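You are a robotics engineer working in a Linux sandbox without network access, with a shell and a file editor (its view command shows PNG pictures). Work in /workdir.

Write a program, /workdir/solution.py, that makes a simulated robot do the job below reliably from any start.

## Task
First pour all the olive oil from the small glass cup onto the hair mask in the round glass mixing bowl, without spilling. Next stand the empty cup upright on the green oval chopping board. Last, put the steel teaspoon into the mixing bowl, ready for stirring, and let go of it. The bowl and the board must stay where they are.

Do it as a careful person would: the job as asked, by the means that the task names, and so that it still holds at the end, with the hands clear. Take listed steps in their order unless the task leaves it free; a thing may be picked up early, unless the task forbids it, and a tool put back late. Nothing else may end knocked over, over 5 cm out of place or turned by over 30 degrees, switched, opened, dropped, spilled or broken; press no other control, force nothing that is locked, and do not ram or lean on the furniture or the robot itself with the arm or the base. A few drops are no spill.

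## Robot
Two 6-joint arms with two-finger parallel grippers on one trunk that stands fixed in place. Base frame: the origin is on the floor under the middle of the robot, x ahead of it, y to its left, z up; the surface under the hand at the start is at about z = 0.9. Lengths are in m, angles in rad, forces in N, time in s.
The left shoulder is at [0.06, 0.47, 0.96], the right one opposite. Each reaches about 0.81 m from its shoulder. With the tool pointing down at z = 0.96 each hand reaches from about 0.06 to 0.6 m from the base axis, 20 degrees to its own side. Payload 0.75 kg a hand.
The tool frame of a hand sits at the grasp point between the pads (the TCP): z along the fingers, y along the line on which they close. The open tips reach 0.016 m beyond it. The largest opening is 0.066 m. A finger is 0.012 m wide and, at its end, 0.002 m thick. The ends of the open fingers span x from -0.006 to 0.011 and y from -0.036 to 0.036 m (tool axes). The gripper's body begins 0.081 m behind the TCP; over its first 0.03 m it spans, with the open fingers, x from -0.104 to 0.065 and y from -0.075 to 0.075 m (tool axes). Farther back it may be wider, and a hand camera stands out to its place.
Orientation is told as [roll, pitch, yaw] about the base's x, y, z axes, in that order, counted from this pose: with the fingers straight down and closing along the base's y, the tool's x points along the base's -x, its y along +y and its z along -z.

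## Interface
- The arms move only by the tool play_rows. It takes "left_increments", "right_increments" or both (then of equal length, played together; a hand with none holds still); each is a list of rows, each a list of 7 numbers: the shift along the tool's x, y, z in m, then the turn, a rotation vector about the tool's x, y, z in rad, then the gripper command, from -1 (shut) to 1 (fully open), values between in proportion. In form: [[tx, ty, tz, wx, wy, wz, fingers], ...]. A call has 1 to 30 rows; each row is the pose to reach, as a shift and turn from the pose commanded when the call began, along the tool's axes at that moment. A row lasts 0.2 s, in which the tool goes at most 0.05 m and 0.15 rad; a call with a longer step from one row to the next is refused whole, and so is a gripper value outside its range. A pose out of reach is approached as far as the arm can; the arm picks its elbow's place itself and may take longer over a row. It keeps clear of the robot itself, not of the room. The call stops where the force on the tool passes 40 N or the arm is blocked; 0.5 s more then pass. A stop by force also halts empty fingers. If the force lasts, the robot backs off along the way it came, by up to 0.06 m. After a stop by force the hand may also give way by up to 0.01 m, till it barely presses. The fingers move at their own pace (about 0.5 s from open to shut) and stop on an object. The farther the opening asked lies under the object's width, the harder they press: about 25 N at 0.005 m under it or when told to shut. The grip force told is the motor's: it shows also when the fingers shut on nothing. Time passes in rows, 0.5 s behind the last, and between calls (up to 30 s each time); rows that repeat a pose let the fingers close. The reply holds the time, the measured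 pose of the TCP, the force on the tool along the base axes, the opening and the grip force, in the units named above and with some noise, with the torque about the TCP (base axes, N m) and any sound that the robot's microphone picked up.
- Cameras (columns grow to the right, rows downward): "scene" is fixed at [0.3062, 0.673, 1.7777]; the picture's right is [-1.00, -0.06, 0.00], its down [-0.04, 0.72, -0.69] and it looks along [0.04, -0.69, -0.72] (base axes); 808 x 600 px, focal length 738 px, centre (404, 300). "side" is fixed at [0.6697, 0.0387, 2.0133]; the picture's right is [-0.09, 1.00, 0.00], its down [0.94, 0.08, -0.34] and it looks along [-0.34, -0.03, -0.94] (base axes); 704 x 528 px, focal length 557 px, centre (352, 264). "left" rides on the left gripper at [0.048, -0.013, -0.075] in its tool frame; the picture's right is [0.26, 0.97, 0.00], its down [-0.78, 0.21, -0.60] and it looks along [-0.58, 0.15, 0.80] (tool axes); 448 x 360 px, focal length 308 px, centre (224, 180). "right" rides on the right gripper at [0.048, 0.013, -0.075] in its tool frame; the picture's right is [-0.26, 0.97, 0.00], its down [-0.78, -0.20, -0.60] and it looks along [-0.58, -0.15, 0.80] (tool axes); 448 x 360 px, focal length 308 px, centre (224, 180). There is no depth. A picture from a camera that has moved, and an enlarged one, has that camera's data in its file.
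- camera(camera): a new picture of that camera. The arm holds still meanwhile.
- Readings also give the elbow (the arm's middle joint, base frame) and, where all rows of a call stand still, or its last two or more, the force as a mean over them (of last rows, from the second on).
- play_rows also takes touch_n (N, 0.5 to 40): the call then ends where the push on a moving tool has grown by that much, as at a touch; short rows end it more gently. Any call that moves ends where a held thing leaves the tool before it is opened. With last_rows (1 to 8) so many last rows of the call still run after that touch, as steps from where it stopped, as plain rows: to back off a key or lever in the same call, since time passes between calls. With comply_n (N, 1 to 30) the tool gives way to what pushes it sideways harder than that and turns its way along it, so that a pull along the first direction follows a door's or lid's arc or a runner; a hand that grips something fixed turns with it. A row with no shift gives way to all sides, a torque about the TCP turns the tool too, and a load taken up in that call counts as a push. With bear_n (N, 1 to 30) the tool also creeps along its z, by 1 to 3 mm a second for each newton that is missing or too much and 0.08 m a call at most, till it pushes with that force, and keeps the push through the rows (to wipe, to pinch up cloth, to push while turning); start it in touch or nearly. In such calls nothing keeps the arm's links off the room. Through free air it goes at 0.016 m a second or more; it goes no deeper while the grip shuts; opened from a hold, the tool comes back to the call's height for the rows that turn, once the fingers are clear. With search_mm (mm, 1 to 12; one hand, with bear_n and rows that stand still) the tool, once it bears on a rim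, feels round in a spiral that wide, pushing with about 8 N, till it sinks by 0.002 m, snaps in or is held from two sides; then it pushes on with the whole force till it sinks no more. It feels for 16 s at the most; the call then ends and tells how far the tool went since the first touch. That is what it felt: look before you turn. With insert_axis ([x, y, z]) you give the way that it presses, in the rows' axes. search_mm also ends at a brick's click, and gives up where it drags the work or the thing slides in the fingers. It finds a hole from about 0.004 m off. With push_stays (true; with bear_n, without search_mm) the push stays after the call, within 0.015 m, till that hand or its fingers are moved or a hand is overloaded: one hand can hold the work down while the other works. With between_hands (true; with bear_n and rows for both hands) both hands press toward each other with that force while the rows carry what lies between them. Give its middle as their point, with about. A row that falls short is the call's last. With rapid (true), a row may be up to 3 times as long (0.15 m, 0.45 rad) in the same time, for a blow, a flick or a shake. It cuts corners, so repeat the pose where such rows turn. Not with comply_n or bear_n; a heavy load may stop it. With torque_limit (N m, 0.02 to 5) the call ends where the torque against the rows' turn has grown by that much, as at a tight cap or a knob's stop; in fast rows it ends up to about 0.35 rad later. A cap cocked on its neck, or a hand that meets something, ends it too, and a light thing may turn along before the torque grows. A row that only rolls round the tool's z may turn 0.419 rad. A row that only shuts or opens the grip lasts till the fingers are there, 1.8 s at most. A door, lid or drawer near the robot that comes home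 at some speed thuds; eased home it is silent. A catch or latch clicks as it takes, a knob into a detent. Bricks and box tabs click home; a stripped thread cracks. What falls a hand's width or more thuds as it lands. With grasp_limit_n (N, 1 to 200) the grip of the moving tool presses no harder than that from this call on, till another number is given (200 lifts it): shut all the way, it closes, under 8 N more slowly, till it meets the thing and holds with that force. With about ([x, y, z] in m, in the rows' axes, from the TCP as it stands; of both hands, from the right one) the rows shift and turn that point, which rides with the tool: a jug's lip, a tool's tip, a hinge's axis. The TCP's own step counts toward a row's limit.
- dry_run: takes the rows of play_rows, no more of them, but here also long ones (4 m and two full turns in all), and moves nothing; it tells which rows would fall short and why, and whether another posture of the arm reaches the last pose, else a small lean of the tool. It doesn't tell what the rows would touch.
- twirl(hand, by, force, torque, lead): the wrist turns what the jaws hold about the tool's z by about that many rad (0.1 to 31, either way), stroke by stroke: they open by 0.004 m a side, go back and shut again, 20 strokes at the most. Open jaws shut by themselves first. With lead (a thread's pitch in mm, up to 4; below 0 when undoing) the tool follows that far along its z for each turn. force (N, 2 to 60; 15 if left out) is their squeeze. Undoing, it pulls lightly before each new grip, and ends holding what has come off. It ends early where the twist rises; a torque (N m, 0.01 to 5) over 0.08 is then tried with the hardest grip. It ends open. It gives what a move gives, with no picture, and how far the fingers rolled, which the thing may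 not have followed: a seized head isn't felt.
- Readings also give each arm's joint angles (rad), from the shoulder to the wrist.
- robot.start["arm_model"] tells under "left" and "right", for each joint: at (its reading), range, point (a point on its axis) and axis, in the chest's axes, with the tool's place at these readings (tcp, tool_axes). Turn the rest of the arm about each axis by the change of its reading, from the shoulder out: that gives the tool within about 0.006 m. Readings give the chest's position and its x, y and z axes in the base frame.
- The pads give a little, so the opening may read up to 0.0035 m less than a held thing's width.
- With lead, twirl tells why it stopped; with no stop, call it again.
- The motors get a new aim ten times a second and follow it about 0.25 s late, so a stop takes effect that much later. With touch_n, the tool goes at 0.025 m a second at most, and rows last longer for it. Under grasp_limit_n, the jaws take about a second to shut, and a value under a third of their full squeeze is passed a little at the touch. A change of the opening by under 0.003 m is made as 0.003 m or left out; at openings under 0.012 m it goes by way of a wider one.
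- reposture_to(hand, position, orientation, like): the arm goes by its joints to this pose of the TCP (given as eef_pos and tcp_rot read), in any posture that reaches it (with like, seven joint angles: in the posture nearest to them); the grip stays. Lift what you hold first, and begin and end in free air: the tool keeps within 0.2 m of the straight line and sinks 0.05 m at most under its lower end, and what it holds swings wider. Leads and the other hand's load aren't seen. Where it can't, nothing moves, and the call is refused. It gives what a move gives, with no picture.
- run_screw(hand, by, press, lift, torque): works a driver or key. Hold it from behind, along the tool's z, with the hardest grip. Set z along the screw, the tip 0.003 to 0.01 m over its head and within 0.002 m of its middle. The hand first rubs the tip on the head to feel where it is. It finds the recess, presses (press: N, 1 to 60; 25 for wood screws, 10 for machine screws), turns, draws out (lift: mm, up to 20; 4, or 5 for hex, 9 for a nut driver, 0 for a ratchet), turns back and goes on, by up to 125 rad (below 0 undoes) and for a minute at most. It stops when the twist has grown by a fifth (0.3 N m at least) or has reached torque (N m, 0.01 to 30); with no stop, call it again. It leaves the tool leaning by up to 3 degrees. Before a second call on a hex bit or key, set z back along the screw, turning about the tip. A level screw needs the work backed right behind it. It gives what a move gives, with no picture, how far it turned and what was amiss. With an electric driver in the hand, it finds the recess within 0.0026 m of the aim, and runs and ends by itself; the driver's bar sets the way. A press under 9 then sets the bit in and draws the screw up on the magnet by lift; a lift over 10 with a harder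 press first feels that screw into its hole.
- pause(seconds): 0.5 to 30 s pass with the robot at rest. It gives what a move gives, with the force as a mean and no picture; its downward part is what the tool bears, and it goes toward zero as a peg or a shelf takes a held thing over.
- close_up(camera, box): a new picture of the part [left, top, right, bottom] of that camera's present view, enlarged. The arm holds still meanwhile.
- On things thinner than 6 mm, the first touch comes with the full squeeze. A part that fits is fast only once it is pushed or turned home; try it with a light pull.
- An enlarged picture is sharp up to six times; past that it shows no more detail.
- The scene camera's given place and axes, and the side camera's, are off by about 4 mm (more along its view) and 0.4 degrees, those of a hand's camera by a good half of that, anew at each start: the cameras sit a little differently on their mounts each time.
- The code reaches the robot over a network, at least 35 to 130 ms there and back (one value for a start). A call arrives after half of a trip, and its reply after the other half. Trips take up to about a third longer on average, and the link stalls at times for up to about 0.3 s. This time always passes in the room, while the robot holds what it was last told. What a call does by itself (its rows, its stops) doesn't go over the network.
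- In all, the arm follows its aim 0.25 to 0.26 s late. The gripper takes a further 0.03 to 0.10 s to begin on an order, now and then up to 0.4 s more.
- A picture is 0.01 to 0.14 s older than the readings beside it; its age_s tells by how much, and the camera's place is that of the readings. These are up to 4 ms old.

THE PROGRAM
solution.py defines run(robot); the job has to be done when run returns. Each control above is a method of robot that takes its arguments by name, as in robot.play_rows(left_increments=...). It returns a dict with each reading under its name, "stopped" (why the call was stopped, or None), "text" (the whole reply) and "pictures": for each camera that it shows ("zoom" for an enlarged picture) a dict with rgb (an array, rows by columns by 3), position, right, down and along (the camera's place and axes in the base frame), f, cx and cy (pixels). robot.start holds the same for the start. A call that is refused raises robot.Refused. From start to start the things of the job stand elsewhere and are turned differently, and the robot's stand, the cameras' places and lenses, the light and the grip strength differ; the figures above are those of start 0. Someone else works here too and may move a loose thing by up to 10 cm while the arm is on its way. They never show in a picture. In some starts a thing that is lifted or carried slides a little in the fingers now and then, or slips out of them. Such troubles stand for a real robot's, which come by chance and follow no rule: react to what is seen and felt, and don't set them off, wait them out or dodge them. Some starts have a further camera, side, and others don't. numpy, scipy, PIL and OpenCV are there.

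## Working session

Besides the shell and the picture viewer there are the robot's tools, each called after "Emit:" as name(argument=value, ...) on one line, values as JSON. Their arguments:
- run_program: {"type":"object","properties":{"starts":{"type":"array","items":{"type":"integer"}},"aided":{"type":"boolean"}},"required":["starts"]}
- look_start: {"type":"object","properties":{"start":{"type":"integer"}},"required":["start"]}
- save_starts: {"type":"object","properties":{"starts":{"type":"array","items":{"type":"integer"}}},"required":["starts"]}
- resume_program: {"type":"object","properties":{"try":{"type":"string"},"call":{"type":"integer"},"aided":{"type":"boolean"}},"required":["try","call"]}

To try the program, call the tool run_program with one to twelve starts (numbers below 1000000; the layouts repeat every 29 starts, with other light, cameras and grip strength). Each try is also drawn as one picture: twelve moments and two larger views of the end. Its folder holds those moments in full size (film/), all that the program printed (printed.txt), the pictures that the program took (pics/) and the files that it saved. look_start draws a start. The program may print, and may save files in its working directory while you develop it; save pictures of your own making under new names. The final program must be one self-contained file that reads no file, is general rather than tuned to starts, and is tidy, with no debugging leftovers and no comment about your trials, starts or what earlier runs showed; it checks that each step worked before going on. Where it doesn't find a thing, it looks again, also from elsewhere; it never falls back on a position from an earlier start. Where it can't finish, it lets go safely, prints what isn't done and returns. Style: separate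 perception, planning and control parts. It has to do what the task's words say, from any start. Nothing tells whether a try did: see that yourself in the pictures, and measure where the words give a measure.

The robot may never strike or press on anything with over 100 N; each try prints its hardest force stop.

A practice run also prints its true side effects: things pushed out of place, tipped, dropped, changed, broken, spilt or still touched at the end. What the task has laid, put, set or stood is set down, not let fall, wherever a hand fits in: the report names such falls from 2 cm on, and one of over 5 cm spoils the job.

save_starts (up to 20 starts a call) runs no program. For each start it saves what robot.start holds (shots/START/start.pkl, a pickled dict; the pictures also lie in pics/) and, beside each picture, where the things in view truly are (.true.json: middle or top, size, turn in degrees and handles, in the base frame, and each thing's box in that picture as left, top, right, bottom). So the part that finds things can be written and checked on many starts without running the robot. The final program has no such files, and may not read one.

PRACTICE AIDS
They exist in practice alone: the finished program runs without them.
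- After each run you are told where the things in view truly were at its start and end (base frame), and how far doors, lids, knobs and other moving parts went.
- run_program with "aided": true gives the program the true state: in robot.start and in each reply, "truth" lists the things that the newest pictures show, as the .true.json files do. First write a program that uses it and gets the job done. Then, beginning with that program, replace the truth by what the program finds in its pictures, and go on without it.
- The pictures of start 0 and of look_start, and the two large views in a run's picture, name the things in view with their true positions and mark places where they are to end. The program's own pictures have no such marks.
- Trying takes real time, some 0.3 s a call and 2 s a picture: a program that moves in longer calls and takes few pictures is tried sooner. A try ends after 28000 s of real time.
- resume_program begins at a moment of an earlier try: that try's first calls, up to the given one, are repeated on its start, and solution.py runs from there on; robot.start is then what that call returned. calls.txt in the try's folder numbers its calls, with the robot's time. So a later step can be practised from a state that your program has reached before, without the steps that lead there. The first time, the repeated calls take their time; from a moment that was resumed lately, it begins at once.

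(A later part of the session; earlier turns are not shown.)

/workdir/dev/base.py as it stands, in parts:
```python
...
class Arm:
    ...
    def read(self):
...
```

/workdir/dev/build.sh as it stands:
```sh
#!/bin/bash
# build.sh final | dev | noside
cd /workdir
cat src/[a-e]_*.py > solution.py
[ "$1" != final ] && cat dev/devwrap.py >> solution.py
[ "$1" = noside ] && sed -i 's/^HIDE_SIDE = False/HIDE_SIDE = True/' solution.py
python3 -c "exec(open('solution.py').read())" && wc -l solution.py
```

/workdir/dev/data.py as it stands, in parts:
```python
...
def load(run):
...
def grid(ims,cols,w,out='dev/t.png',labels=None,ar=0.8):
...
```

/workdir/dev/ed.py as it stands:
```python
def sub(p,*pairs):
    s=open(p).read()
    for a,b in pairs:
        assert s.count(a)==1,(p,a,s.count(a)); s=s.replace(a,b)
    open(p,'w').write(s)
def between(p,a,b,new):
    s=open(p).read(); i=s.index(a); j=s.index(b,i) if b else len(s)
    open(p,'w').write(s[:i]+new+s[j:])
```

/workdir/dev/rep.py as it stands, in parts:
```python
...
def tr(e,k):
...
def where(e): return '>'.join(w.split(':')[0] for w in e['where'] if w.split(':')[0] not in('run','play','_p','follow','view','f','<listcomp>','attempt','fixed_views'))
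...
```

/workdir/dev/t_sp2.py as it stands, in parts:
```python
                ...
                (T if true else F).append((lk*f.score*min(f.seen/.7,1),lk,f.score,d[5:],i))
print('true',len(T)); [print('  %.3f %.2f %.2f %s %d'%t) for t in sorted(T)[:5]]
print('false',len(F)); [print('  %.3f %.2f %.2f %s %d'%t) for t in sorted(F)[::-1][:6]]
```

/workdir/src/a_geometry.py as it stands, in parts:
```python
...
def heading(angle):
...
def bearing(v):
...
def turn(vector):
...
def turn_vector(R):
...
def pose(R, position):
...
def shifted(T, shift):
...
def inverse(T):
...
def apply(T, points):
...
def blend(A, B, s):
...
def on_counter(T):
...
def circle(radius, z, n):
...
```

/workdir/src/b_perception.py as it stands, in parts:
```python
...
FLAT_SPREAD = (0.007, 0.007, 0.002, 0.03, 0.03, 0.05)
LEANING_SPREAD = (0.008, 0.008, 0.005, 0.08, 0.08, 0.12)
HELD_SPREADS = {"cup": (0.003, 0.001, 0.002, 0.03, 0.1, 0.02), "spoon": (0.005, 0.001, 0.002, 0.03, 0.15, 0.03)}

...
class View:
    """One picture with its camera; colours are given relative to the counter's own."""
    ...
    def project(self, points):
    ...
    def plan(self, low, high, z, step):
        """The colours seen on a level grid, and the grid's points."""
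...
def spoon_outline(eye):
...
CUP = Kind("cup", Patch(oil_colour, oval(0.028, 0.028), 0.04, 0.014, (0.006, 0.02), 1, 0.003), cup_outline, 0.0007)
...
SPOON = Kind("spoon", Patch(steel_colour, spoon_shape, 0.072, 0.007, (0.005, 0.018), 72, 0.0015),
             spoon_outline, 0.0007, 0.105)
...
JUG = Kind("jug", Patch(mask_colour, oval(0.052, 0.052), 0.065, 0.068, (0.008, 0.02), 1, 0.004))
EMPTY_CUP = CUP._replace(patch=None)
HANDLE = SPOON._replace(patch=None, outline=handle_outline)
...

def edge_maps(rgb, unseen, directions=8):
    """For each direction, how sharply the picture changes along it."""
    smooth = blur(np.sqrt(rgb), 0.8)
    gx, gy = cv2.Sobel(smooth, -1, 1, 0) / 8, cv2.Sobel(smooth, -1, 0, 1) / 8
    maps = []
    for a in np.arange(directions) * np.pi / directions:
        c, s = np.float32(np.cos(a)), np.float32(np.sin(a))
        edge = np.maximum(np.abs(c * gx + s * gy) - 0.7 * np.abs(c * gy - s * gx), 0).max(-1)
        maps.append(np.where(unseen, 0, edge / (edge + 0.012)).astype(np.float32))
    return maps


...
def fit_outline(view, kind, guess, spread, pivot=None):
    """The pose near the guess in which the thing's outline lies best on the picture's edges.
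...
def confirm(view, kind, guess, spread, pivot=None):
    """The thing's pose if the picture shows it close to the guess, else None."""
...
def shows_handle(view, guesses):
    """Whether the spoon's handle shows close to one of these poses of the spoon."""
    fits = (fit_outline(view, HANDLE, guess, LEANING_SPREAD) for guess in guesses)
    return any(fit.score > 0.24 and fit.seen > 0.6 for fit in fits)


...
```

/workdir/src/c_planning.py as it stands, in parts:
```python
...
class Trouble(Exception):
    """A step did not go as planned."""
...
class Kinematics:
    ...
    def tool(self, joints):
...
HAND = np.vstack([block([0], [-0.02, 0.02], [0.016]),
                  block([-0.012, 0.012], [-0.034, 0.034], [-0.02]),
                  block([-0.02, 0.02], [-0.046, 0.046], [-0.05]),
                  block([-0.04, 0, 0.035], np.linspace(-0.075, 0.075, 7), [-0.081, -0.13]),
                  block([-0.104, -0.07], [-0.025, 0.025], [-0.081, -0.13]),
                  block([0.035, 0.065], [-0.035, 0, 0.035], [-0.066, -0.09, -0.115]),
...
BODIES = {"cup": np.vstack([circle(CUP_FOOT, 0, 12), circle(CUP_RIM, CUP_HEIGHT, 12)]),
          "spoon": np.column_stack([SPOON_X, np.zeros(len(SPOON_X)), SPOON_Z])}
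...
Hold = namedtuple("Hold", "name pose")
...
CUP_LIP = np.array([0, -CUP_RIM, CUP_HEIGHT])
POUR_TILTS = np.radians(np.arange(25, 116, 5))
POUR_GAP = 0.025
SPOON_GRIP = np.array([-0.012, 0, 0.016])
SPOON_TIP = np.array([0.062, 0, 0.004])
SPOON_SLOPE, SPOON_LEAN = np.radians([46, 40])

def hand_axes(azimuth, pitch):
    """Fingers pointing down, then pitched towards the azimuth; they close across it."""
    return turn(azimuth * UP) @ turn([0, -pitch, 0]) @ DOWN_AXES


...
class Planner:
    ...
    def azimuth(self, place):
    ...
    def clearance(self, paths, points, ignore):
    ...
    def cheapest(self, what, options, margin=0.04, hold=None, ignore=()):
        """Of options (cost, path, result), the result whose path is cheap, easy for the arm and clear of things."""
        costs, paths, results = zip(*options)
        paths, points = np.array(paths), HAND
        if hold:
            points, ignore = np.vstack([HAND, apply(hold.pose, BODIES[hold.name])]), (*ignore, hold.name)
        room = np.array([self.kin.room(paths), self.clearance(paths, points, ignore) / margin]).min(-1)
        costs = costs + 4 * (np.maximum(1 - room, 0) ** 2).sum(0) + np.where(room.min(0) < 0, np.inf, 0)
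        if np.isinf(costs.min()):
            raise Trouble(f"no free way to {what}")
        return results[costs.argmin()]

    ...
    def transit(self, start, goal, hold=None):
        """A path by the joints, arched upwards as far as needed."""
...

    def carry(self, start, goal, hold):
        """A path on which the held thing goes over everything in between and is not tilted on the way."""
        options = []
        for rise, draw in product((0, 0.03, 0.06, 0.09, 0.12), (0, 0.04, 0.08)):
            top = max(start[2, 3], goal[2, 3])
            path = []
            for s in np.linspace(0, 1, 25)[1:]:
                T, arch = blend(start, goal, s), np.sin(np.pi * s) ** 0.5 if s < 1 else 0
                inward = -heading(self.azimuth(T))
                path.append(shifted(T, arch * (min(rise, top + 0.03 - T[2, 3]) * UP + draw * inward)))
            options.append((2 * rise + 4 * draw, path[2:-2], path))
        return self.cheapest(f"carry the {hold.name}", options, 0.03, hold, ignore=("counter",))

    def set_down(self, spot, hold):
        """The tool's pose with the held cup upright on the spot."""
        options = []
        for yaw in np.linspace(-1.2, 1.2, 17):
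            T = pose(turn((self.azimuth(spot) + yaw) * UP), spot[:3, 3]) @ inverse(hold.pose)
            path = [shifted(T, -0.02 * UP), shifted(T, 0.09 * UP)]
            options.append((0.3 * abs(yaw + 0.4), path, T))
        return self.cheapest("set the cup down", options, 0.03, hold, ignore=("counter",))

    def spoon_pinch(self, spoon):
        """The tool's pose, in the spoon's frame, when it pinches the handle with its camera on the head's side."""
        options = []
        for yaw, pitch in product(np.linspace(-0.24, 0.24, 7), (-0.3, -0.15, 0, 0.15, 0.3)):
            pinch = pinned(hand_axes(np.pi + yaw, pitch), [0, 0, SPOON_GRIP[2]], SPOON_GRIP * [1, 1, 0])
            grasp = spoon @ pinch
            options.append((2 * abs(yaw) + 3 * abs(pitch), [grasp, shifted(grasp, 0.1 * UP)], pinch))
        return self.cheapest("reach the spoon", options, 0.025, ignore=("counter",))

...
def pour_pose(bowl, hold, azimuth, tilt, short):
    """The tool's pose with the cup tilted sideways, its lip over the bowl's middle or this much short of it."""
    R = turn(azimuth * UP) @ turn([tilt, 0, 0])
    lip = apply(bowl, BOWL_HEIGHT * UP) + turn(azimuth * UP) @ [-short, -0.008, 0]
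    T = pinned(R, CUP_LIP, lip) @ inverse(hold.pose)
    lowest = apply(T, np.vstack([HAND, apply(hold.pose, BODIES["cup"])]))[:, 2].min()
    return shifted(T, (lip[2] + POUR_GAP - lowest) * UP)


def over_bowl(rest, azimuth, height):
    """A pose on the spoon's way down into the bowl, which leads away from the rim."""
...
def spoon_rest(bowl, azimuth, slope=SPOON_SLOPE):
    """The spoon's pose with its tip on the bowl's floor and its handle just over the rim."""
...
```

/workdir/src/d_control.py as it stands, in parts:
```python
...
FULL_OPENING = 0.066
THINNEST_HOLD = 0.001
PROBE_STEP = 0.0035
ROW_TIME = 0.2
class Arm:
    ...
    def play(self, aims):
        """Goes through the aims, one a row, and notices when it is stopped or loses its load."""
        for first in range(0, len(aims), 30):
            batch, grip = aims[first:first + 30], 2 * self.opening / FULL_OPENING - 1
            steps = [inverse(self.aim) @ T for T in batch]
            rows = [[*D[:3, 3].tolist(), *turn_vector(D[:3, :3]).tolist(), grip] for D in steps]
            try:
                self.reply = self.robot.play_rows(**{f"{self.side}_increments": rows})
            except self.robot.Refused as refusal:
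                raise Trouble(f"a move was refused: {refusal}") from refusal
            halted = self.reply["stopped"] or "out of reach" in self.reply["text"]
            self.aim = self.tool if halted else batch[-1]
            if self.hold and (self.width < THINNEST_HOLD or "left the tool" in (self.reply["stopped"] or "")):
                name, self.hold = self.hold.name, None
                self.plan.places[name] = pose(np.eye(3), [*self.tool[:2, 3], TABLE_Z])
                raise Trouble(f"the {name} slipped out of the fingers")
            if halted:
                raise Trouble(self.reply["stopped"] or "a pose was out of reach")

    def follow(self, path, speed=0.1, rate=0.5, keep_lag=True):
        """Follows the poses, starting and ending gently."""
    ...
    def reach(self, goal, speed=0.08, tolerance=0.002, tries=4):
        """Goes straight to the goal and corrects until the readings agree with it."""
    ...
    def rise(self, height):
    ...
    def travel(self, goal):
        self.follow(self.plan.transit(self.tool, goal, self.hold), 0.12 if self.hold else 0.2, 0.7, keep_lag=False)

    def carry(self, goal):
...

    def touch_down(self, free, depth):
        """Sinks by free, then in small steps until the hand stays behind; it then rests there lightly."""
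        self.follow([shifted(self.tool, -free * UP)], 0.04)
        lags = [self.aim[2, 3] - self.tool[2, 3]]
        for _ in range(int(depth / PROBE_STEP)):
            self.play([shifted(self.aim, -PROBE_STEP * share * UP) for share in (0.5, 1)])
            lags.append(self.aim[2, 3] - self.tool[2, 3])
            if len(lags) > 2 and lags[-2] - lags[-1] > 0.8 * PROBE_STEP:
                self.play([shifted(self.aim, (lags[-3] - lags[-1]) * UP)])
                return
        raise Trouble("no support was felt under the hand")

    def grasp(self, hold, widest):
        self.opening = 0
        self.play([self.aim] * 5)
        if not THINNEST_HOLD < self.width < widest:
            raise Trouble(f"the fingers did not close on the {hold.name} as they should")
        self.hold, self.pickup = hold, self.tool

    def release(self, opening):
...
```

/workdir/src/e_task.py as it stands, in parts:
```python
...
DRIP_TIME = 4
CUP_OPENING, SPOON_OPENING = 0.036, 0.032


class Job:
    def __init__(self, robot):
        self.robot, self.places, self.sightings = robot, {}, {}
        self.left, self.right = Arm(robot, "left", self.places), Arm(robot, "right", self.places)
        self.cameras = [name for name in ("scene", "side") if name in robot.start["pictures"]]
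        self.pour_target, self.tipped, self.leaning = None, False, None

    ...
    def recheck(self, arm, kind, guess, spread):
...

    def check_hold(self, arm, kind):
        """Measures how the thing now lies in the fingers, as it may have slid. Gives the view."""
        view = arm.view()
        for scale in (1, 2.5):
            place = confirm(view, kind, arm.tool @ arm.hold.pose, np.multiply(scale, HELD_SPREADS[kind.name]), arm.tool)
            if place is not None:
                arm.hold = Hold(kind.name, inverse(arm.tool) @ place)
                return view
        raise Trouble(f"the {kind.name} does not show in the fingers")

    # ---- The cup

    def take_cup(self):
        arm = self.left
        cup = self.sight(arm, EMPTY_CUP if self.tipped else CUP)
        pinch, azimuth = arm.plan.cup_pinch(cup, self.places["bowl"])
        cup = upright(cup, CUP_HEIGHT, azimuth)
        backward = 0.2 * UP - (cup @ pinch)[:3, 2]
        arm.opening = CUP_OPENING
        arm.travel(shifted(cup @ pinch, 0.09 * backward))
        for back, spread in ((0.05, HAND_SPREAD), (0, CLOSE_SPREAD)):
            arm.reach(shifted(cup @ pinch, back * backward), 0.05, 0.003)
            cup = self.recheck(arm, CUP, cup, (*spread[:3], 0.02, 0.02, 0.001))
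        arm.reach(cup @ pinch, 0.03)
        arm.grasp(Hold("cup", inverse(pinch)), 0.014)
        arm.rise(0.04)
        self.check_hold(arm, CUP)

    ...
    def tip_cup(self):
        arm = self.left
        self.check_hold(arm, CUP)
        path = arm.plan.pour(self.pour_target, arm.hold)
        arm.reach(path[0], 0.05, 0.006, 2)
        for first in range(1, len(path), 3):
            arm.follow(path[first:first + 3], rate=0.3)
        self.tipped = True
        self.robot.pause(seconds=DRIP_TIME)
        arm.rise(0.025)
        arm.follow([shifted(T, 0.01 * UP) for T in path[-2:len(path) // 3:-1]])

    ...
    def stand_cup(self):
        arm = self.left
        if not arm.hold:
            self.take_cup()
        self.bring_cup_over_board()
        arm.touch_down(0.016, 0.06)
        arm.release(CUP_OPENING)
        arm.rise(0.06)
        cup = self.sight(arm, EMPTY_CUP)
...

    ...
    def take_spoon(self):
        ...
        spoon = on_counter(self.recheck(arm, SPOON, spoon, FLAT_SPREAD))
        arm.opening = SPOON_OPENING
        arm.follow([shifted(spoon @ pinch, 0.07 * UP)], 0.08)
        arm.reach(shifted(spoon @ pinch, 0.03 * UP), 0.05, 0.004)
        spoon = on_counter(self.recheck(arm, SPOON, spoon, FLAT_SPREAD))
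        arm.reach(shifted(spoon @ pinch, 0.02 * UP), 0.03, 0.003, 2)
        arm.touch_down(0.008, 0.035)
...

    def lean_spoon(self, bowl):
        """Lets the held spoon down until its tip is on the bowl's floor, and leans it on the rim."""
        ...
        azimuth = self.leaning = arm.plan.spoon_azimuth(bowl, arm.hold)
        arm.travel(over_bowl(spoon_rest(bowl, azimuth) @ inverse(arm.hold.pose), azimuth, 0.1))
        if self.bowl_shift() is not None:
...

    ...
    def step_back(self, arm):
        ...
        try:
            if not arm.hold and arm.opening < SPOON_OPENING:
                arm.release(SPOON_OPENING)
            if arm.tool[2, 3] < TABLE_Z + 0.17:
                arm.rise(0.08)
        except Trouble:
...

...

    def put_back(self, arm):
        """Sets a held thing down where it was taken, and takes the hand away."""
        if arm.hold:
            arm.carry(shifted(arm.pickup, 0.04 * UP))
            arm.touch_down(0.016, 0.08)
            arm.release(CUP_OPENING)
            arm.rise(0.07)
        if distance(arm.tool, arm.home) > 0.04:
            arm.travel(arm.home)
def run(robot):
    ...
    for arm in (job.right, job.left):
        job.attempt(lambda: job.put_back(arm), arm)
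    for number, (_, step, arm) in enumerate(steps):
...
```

```bash
cd /workdir && cat > dev/t_ec.py <<'EOF'
import sys,glob,os
exec(open('dev/rep.py').read().split("if __name__")[0])
for pat in sys.argv[1:]:
  for d in sorted(glob.glob('runs/'+pat)):
    if not os.path.exists(d+'/log.pkl'): continue
    L=pickle.load(open(d+'/log.pkl','rb')); o=d[5:]
    for i,e in enumerate(L):
        w=where(e); t=tr(e,'cup')
        if w.endswith('sight>look_at') and e['fits'] and e['fits'][0]['kind']=='cup' and t and t['tilt']<10:
            good=[f for f in e['fits'] if np.linalg.norm(apply(f['pose'],[0,0,.051])-np.array(t['centre'])-[0,0,.025])<.02]
            bad=[f for f in e['fits'] if not any(f is g for g in good)]
            m=lambda fs: max([(round(f['score']*min(f['seen']/.7,1),2),round(f['seen'],2)) for f in fs],default=None)
            o+=f" | {w.split('>')[0]} n{len(e['fits'])} good {m(good)} bad {m(bad)}"
    print(o)
EOF
python3 dev/t_ec.py '01[02]_*' | sed 's/np.float64//g'
```

```text
010_start11 | pour_oil n1 good (0.24, (1.0)) bad None | stand_cup n25 good (0.24, (1.0)) bad (0.14, (0.9))
010_start13 | pour_oil n1 good (0.26, (1.0)) bad None | stand_cup n25 good (0.26, (1.0)) bad (0.11, (1.0))
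010_start14 | pour_oil n1 good (0.25, (1.0)) bad None | stand_cup n25 good (0.24, (1.0)) bad (0.1, (0.95))
010_start16 | pour_oil n1 good (0.24, (1.0)) bad None | stand_cup n25 good (0.26, (1.0)) bad (0.1, (1.0))
010_start17 | pour_oil n1 good (0.23, (1.0)) bad None | stand_cup n25 good (0.22, (1.0)) bad (0.1, (1.0))
010_start18 | pour_oil n1 good (0.24, (1.0)) bad None | stand_cup n25 good (0.24, (0.85)) bad (0.12, (1.0))
010_start19 | pour_oil n1 good (0.28, (1.0)) bad None | stand_cup n25 good (0.26, (0.97)) bad (0.14, (0.98))
010_start20 | pour_oil n1 good (0.23, (1.0)) bad None | stand_cup n25 good (0.24, (1.0)) bad (0.1, (1.0))
010_start21 | pour_oil n1 good (0.25, (1.0)) bad None | stand_cup n25 good (0.25, (1.0)) bad (0.11, (1.0))
010_start22 | pour_oil n1 good (0.2, (1.0)) bad None | stand_cup n25 good (0.22, (1.0)) bad (0.11, (1.0))
012_start14 | pour_oil n1 good (0.24, (1.0)) bad None | stand_cup n25 good (0.23, (1.0)) bad (0.1, (0.98))
012_start19 | pour_oil n1 good (0.27, (1.0)) bad None | stand_cup n25 good (0.25, (1.0)) bad ((0.1), (0.55))
012_start22 | pour_oil n1 good (0.21, (1.0)) bad None | stand_cup n25 good (0.22, (1.0)) bad (0.11, (0.88))
012_start23 | pour_oil n1 good (0.25, (1.0)) bad None | stand_cup n25 good (0.25, (1.0)) bad (0.12, (0.81))
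012_start24 | pour_oil n1 good (0.25, (1.0)) bad None | stand_cup n25 good (0.24, (1.0)) bad (0.11, (0.9))
012_start25 | pour_oil n1 good (0.24, (1.0)) bad None
012_start26 | pour_oil n1 good (0.28, (1.0)) bad None | stand_cup n25 good (0.27, (1.0)) bad (0.12, (0.86))
012_start27 | pour_oil n1 good (0.24, (1.0)) bad None | stand_cup n25 good (0.23, (1.0)) bad (0.11, (0.92))
012_start28 | pour_oil n1 good (0.25, (1.0)) bad None | stand_cup n25 good (0.26, (1.0)) bad (0.11, (1.0))
012_start36 | pour_oil n1 good (0.23, (0.91)) bad None | stand_cup n25 good (0.24, (1.0)) bad ((0.09), (0.54))
```

```bash
cd /workdir && python3 dev/show.py 3 600 012_start23:93,97 012_start28:89,93 012_start14:91 012_start36:81
```

```text
(no output)
```

View /workdir/dev/t.png

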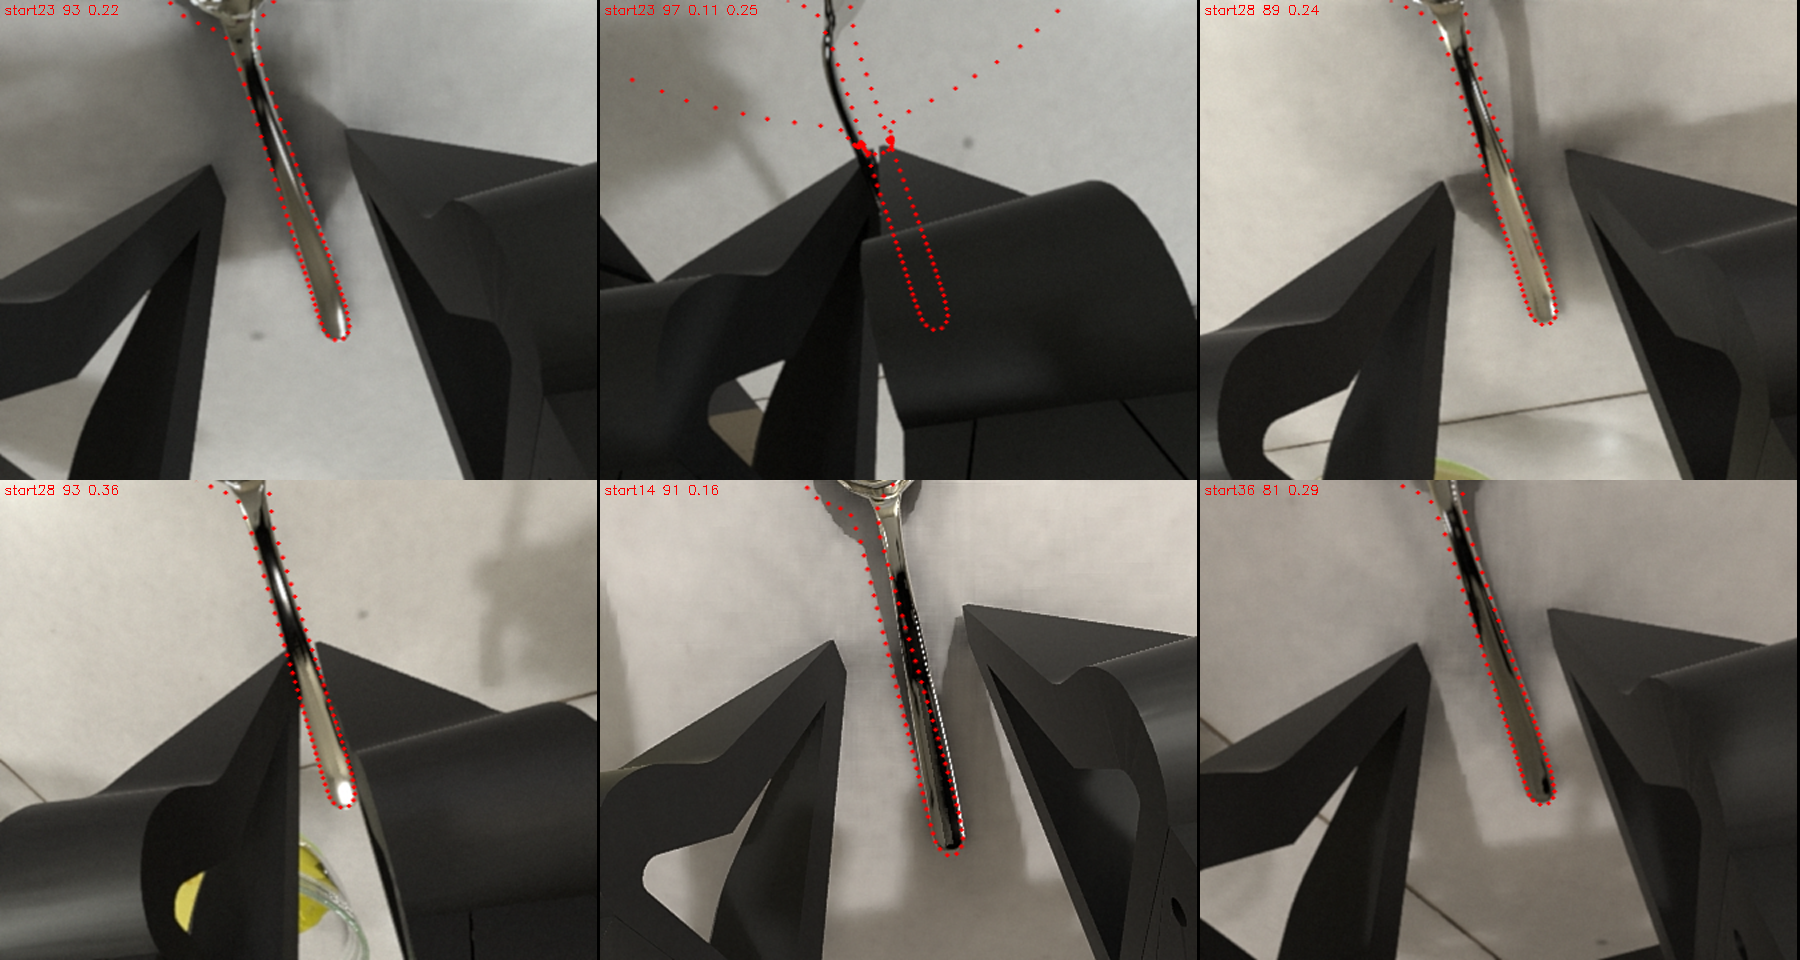

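```bash
cd /workdir && cat > dev/t_sh.py <<'EOF'
import sys,glob,os
exec(open('dev/rep.py').read().split("if __name__")[0])
src=open('src/b_perception.py').read()
SAT=0.012
exec(src[src.index('def edge_maps'):src.index('Fit = ')].replace('0.012','SAT'))
ims=[];lab=[]
for pat in sys.argv[1:]:
  for d in sorted(glob.glob('runs/'+pat)):
    if not os.path.exists(d+'/log.pkl'): continue
    L=load(d)
    for i,e in enumerate(L):
        if where(e).endswith('take_spoon>recheck') and e['fits']:
            f=e['fits'][-1]; v=View(e['pictures']['right']); R=[]
            for SAT in (0.012,0.04):
                R.append(fit_outline(v,SPOON,f['guess'],FLAT_SPREAD))
            dd=apply(inverse(R[0].pose),apply(R[1].pose,[[-.012,0,.008],[.04,0,.01]]))[:,1]
            if abs(dd).max()>.0012:
                print(d[5:],i,'%.2f %.2f'%(R[0].score,R[1].score),(dd*1000).round(1))
                im=e['pictures']['right']['rgb'].copy()
                for r,c in zip(R,((255,0,0),(0,255,0))):
                    for u in v.project(apply(r.pose,spoon_outline(0)[0])):
                        if abs(u).max()<2000: cv2.circle(im,(int(u[0]*16),int(u[1]*16)),14,c,-1,cv2.LINE_AA,4)
                ims.append(im[:290,80:370]); lab.append(f"{d[9:]} {i}")
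grid(ims[:18],6,330,labels=lab[:18],ar=1)
EOF
python3 dev/t_sh.py '01[02]_*' '009_*'
```

```text
010_start11 70 0.18 0.17 [-1.1 -3.3]
010_start13 69 0.17 0.17 [ 0.2 -1.6]
010_start14 81 0.17 0.19 [-2.9 -6.7]
010_start14 84 0.17 0.20 [-2.9 -6.3]
010_start14 87 0.18 0.21 [-2.8 -6.3]
010_start20 79 0.24 0.23 [3.3 6.2]
009_start5 97 0.19 0.13 [-4.8 -8.2]
```

View /workdir/dev/t.png

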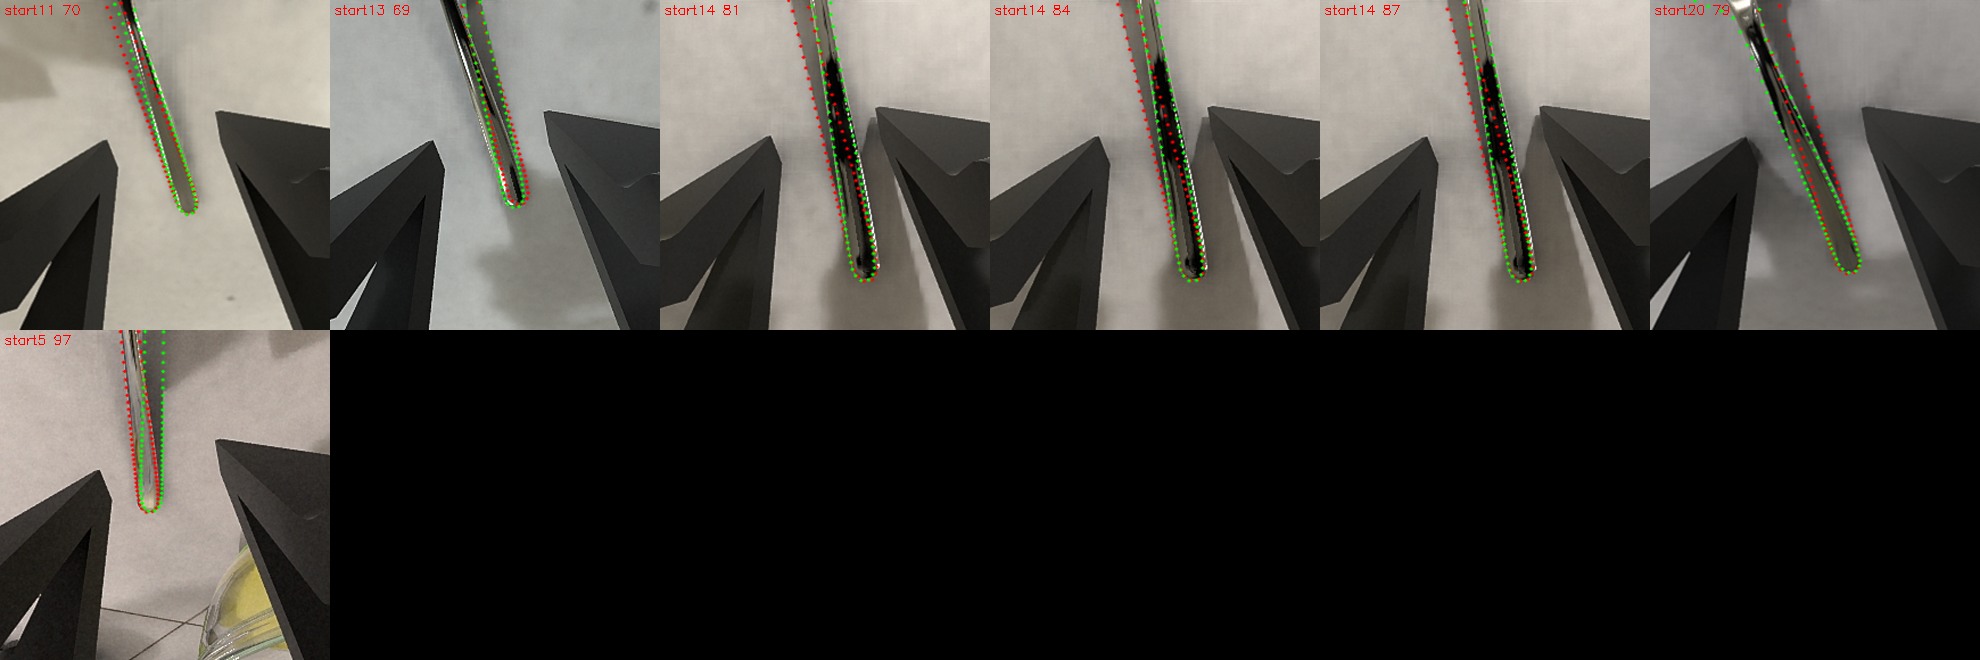

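```bash
cd /workdir && cat > dev/t_sh.py <<'EOF'
import sys,glob,os
exec(open('dev/rep.py').read().split("if __name__")[0])
src=open('src/b_perception.py').read()
SAT=0.03
exec(src[src.index('def edge_maps'):src.index('Fit = ')].replace('0.012','SAT'))
ims=[];lab=[];sc=[]
for pat in sys.argv[1:]:
  for d in sorted(glob.glob('runs/'+pat)):
    if not os.path.exists(d+'/log.pkl'): continue
    L=load(d); g=None; first=False
    for i,e in enumerate(L):
        w=where(e)
        if w.endswith('take_spoon>travel'): first=True
        if w.endswith('take_spoon>recheck') and e['fits']:
            f=e['fits'][-1]; v=View(e['pictures']['right'])
            r=fit_outline(v,SPOON,f['guess'] if first else g,FLAT_SPREAD if first else (0.006,0.006,0.002,0.03,0.03,0.015))
            g=on_counter(r.pose); first=False; sc.append(round(r.score,2))
            if i+1<len(L) and where(L[i+1]).endswith('grasp'):
                im=e['pictures']['right']['rgb'].copy()
                for u in v.project(apply(r.pose,spoon_outline(0)[0])):
                    if abs(u).max()<2000: cv2.circle(im,(int(u[0]*16),int(u[1]*16)),12,(0,255,0),-1,cv2.LINE_AA,4)
                ims.append(im[:290,130:320]); lab.append(f"{d[14:]} {i} {r.score:.2f}")
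print(sorted(sc)[:15],len(ims))
grid(ims,10,200,labels=lab,ar=290/190)
EOF
python3 dev/t_sh.py '01[02]_*' '009_*'; grep -n "def grid" -A12 dev/data.py
```

```text
[0.01, 0.01, 0.11, 0.13, 0.13, 0.14, 0.14, 0.14, 0.14, 0.14, 0.14, 0.14, 0.14, 0.15, 0.15] 26
16:def grid(ims,cols,w,out='dev/t.png',labels=None,ar=0.8):
17-    o=[]
18-    for j,im in enumerate(ims):
19-        if im.ndim==2: im=np.dstack([im]*3)
20-        h=int(w*ar); s=min(w/im.shape[1],h/im.shape[0]); im=cv2.resize(np.ascontiguousarray(im),None,fx=s,fy=s,interpolation=cv2.INTER_AREA if s<1 else cv2.INTER_CUBIC)
21-        c=np.zeros((h,w,3),np.uint8); c[:im.shape[0],:im.shape[1]]=np.clip(im[:h,:w,::-1],0,255)
22-        if labels: cv2.putText(c,str(labels[j]),(4,14),0,0.45,(0,0,255),1)
23-        o.append(c)
24-    while len(o)%cols: o.append(o[0]*0)
25-    cv2.imwrite(out,np.vstack([np.hstack(o[i:i+cols]) for i in range(0,len(o),cols)]))
```

View /workdir/dev/t.png

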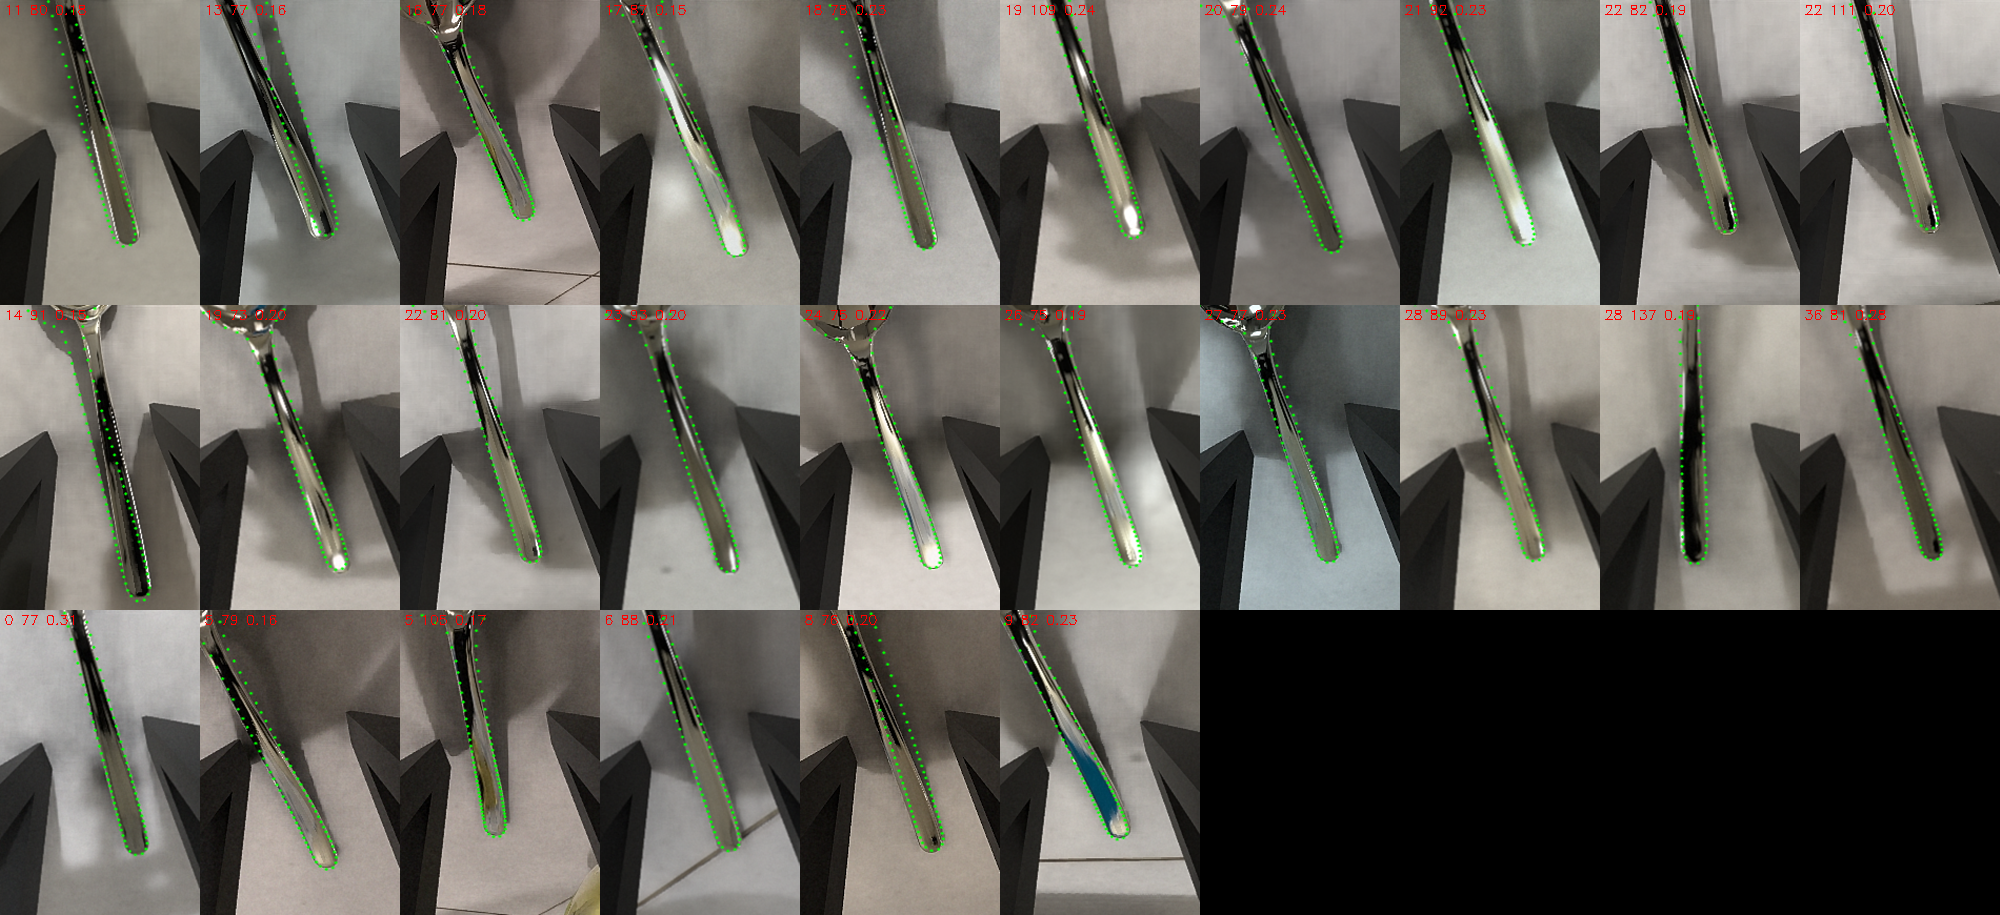

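```bash
cd /workdir && python3 - <<'EOF'
exec(open('dev/ed.py').read())
sub('src/b_perception.py',
 ('EMPTY_CUP = CUP._replace(patch=None)','EMPTY_CUP = CUP._replace(patch=None, least=0.085)'),
 ('''HELD_SPREADS = {"cup": (0.003, 0.001, 0.002, 0.03, 0.1, 0.02), "spoon": (0.005, 0.001, 0.002, 0.03, 0.15, 0.03)}''',
  '''HELD_SPREADS = {"cup": [(0.003, 0.001, 0.002, 0.03, 0.1, 0.02), (0.008, 0.003, 0.005, 0.08, 0.25, 0.05)],
                "spoon": [(0.005, 0.001, 0.002, 0.03, 0.15, 0.03)]}'''),
 ('fit.score > 0.24 and fit.seen > 0.6','fit.score > 0.22 and fit.seen > 0.6'))
sub('src/c_planning.py',('np.arange(25, 116, 5)','np.arange(0, 116, 5)'))
between('src/c_planning.py','    def carry(self','    def set_down','''    def hug(self, path, hold):
        """The path at the least heights that keep the hand and its load clear; its ends stay as they are."""
        path, lifts = np.array(path), np.linspace(0, 0.15, 16)
        ends = path[[0, -1], 2, 3]
        path[:, 2, 3] = ends.min()
        raised = np.array([[shifted(T, lift * UP) for lift in lifts] for T in path])
        clear = self.clearance(raised, body(hold), (hold.name,)) > CARRY_GAP
        needed = ends.min() + np.where(clear.any(1), lifts[clear.argmax(1)], lifts[-1])
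        needed = np.minimum(needed, ends.max() + np.linspace(0, 1, len(path)) * np.linspace(1, 0, len(path)))
        needed[[0, -1]] = ends
        apart = np.linalg.norm(path[:, None, :2, 3] - path[None, :, :2, 3], axis=-1)
        path[:, 2, 3] = (needed - CARRY_SLOPE * apart).max(1)
        path[[0, -1], 2, 3] = ends
        return path

    def carry(self, start, goal, hold):
        """A path on which the held thing stays low, yet goes over everything in between."""
        options = []
        swing = bearing(goal[:3, 1]) - bearing(start[:3, 1])
        for yaw, draw in product(swing + 2 * np.pi * np.array([0, 1, -1]), (0, 0.04, 0.08)):
            lean = turn_vector(start[:3, :3].T @ turn(-yaw * UP) @ goal[:3, :3])
            path = []
            for s in np.linspace(0, 1, 31):
                T = pose(turn(s * yaw * UP) @ start[:3, :3] @ turn(s * s * lean), blend(start, goal, s)[:3, 3])
                path.append(shifted(T, -draw * np.sin(np.pi * s) * heading(self.azimuth(T))))
            path = self.hug(path, hold)
            options.append((0.3 * abs(yaw) + 4 * draw, path[2:-2], list(path[1:])))
        return self.cheapest(f"carry the {hold.name}", options, 0.02, hold, ignore=("counter",))

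''')
sub('src/c_planning.py',
 ('''        paths, points = np.array(paths), HAND
        if hold:
            points, ignore = np.vstack([HAND, apply(hold.pose, BODIES[hold.name])]), (*ignore, hold.name)
        room = np.array([self.kin.room(paths), self.clearance(paths, points, ignore) / margin]).min(-1)
''','''        paths, ignore = np.array(paths), (*ignore, hold and hold.name)
        room = np.array([self.kin.room(paths), self.clearance(paths, body(hold), ignore) / margin]).min(-1)
'''),
 ('''apply(T, np.vstack([HAND, apply(hold.pose, BODIES["cup"])]))''','apply(T, body(hold))'),
 ('''def hand_axes(''','''def body(hold):
    """Points all over the hand and what it holds, in the tool frame."""
    return np.vstack([HAND, apply(hold.pose, BODIES[hold.name])]) if hold else HAND


def hand_axes('''),
 ('POUR_GAP = 0.025\n','POUR_GAP = 0.025\nCARRY_GAP, CARRY_SLOPE = 0.03, 1.0\n'))
EOF
```

```text
(no output)
```

```bash
cd /workdir && python3 - <<'EOF'
exec(open('dev/ed.py').read())
between('src/c_planning.py','    def hug(self','    def carry(self','''    def hug(self, path, hold):
        """The path at the least heights that keep the hand and its load clear; its ends stay as they are."""
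        path = np.array(path)
        ends = path[[0, -1], 2, 3]
        heights = ends.min() + np.linspace(0, 0.15, 31)
        raised = np.repeat(path[:, None], len(heights), 1)
        raised[..., 2, 3] = heights
        needed = heights[(self.clearance(raised, body(hold), (hold.name, "jug")) > CARRY_GAP).argmax(1)]
        needed[[0, -1]] = ends
        apart = np.linalg.norm(path[:, None, :2, 3] - path[None, :, :2, 3], axis=-1)
        path[1:-1, 2, 3] = (needed - CARRY_SLOPE * apart).max(1)[1:-1]
        return path

''')
sub('src/c_planning.py',('-draw * np.sin(np.pi * s) * heading','-draw * 2 * np.sqrt(s * (1 - s)) * heading'))
sub('src/d_control.py',
 ('THINNEST_HOLD = 0.001\n',''),
 ('''(self.width < THINNEST_HOLD or "left the tool" in (self.reply["stopped"] or ""))''','''"left the tool" in (self.reply["stopped"] or "")'''),
 ('''        self.follow(self.plan.transit(self.tool, goal, self.hold), 0.12 if self.hold else 0.2, 0.7, keep_lag=False)
''','''        self.follow(self.plan.transit(self.tool, goal, self.hold), 0.1 if self.hold else 0.2, 0.7, keep_lag=False)
'''),
 ('''    def touch_down(''','''    def sidestep(self, aside):
        """Moves this far along the line on which the fingers close, until the readings agree."""
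        way, start = self.tool[:3, 1], self.tool[:3, 3]
        for _ in range(4):
            rest = aside - (self.tool[:3, 3] - start) @ way
            if abs(rest) < 0.0008:
                break
            self.play([shifted(self.aim, rest * way)])

    def touch_down('''),
 ('''    def grasp(self, hold, widest):
        self.opening = 0
        self.play([self.aim] * 5)
        if not THINNEST_HOLD < self.width < widest:
            raise Trouble(f"the fingers did not close on the {hold.name} as they should")
        self.hold, self.pickup = hold, self.tool
''','''    def grasp(self, hold):
        self.opening = 0
        self.play([self.aim] * 5)
        least, most = GRIP_WIDTHS[hold.name]
        if not least < self.width < most:
            raise Trouble(f"the fingers did not close on the {hold.name} as they should")
        self.hold, self.pickup = hold, self.tool
'''),
 ('PROBE_STEP = ','GRIP_WIDTHS = {"cup": (0.001, 0.014), "spoon": (0.0035, 0.012)}\nPROBE_STEP = '))
s=open('src/d_control.py').read().rstrip('\n')+'''

    def set_back(self):
        """Sets the held thing down where it was taken, and lifts the hand off it."""
        self.carry(shifted(self.pickup, 0.04 * UP))
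        self.touch_down(0.016, 0.08)
        self.release(OPENINGS[self.hold.name])
        self.rise(0.07)


'''
s=s.replace('GRIP_WIDTHS = {','OPENINGS = {"cup": 0.036, "spoon": 0.032}\nGRIP_WIDTHS = {')
open('src/d_control.py','w').write(s)
p='src/e_task.py'
between(p,'    def check_hold(','    # ---- The cup','''    def check_hold(self, arm, kind):
        """Measures how the thing now lies in the fingers and gives the view. An unsure hold is ended by setting it back."""
        view, on_edge = arm.view(), kind is SPOON and arm.width < GRIP_WIDTHS["spoon"][0]
        for spread in () if on_edge else HELD_SPREADS[kind.name]:
            place = confirm(view, kind, arm.tool @ arm.hold.pose, spread, arm.tool)
            if place is not None:
                arm.hold = Hold(kind.name, inverse(arm.tool) @ place)
                return view
        arm.set_back()
        raise Trouble(f"the {kind.name} does not lie in the fingers as it should")

''')
between(p,'        arm.reach(shifted(spoon @ pinch, 0.02 * UP)','    def lean_spoon','''        arm.reach(shifted(spoon @ pinch, 0.01 * UP), 0.03, 0.003, 2)
        for _ in range(3):
            lying = inverse(arm.tool) @ self.recheck(arm, SPOON, spoon, FLAT_SPREAD)
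            aside = apply(lying, SPOON_GRIP)[1]
            if abs(aside) < 0.0012:
                break
            arm.sidestep(aside)
        arm.touch_down(0, 0.03)
        arm.grasp(Hold("spoon", inverse(pinch)))
        arm.rise(0.04)
        self.check_hold(arm, SPOON)

''')
sub(p,('CUP_OPENING, SPOON_OPENING = 0.036, 0.032\n',''),
 ('arm.opening = CUP_OPENING','arm.opening = OPENINGS["cup"]'),
 ('arm.grasp(Hold("cup", inverse(pinch)), 0.014)','arm.grasp(Hold("cup", inverse(pinch)))'),
 ('''path[-2:len(path) // 3:-1]])''','''path[-2::-1]])'''),
 ('''        arm.release(CUP_OPENING)
        arm.rise(0.06)''','''        arm.release(OPENINGS["cup"])
        arm.rise(0.06)'''),
 ('arm.opening = SPOON_OPENING\n','arm.opening = OPENINGS["spoon"]\n'),
 ('arm.travel(over_bowl(spoon_rest(bowl, azimuth) @ inverse(arm.hold.pose), azimuth, 0.1))','arm.carry(over_bowl(spoon_rest(bowl, azimuth) @ inverse(arm.hold.pose), azimuth, 0.09))'),
 ('''            if not arm.hold and arm.opening < SPOON_OPENING:
                arm.release(SPOON_OPENING)
            if arm.tool[2, 3] < TABLE_Z + 0.17:
                arm.rise(0.08)''','''            if not arm.hold and arm.opening < OPENINGS["spoon"]:
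                arm.release(OPENINGS["spoon"])
            if arm.tool[2, 3] < TABLE_Z + 0.15:
                arm.rise(0.03 if arm.hold else 0.08)'''),
 ('''    def put_back(self, arm):
        """Sets a held thing down where it was taken, and takes the hand away."""
        if arm.hold:
            arm.carry(shifted(arm.pickup, 0.04 * UP))
            arm.touch_down(0.016, 0.08)
            arm.release(CUP_OPENING)
            arm.rise(0.07)
''','''    def withdraw(self, arm):
        """Sets a held thing back and takes the hand away."""
        if arm.hold:
            arm.set_back()
'''))
s=open(p).read().replace('job.put_back','job.withdraw'); open(p,'w').write(s)
sub('src/c_planning.py',('''SPOON_GRIP = np.array([-0.012, 0, 0.016])''','''SPOON_GRIP = np.array([-0.012, 0, 0.008])
FINGERTIPS = np.array([0, 0, 0.016])'''),
 ('[0, 0, SPOON_GRIP[2]], SPOON_GRIP * [1, 1, 0])','FINGERTIPS, SPOON_GRIP * [1, 1, 0])'))
EOF
dev/build.sh dev; cat dev/t_plan.py | head -40
```

```text
1112 solution.py
for f in 'a_geometry c_planning'.split(): exec(open(f'src/{f}.py').read())
exec(open('dev/common.py').read())
import time
for s in range(29):
    d,g=shot(s)
    P=lambda n,yaw=0:pose(turn(yaw*UP),[*g[n]['centre'][:2],.9])
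    sp,ya=spoon_truth(g['teaspoon'])
    places=dict(cup=P('small glass cup'),bowl=P('glass mixing bowl'),board=P('oval chopping board'),spoon=P('teaspoon',ya)); places['jug']=shifted(places['board'],[.213,-.455,0])
    K={a:Kinematics(d['arm_model'][a],np.array(d['chest position'])) for a in('left','right')}
    L,R=Planner(K['left'],places),Planner(K['right'],places)
    home=pose(DOWN_AXES,[.3,.47,1.158]); assert np.allclose(K['left'].tool(K['left'].joints(home[None])[0]),home,atol=1e-6)
    t=time.time(); out=f'{s}'
    try:
        lb=L.look(places['bowl'],.06,.28); L.transit(home,lb)
        pinch,az=L.cup_pinch(places['cup'],places['bowl']); G=pose(turn(az*UP),places['cup'][:3,3])@pinch; hold=Hold('cup',inverse(pinch))
        out+=f" pitch {np.degrees(np.arcsin(pinch[0,2])):.0f} yaw {az-L.azimuth(places['cup']):.2f} room {L.kin.room(G[None])[0]:.2f}"
        path=L.pour(places['bowl'],hold); r=L.kin.room(np.array(path)); C=path[0]@hold.pose
        out+=f" | pour room {r.min():.2f}@{r.argmin()} yaw {bearing(C[:3,0])-L.azimuth(places['bowl']):.2f} lip {(apply(C,CUP_LIP)-places['bowl'][:3,3])}"
        c=L.carry(shifted(G,.05*UP),path[0],hold); out+=f" carry {L.kin.room(np.array(c)).min():.2f} {L.clearance(np.array(c),apply(hold.pose,BODIES['cup']),('cup','counter')).min():.3f}"
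        T=L.set_down(places['board'],hold); c=L.carry(path[0],shifted(T,.04*UP),hold); out+=f" | place {L.kin.room(T[None])[0]:.2f} {L.kin.room(np.array(c)).min():.2f}"
        sp=R.spoon_pinch(places['spoon']); G=places['spoon']@sp; hs=Hold('spoon',inverse(sp)); out+=f" | spoon {turn_vector(sp[:3,:3]@hand_axes(np.pi,0).T).round(2)} {R.kin.room(np.array([[G],[shifted(G,.1*UP)]])).ravel().round(1)}"
        lb=R.look(places['bowl'],.06,.28,hs); R.transit(shifted(G,.1*UP),lb,hs)
        a=R.spoon_azimuth(places['bowl'],hs); T=spoon_rest(places['bowl'],a)@inverse(hs.pose); out+=f" az {a-R.azimuth(places['bowl']):.2f} {R.kin.room(T[None])[0]:.2f} clr {R.clearance(T[None],HAND,())[0]:.3f}"
    except Trouble as e: out+=' !!'+str(e)
    print(out,'%.1fs'%(time.time()-t))
S=spoon_rest(pose(np.eye(3),[0,0,0]),0); print(apply(S,BODIES['spoon']), (S@sp)[:3,3])
```

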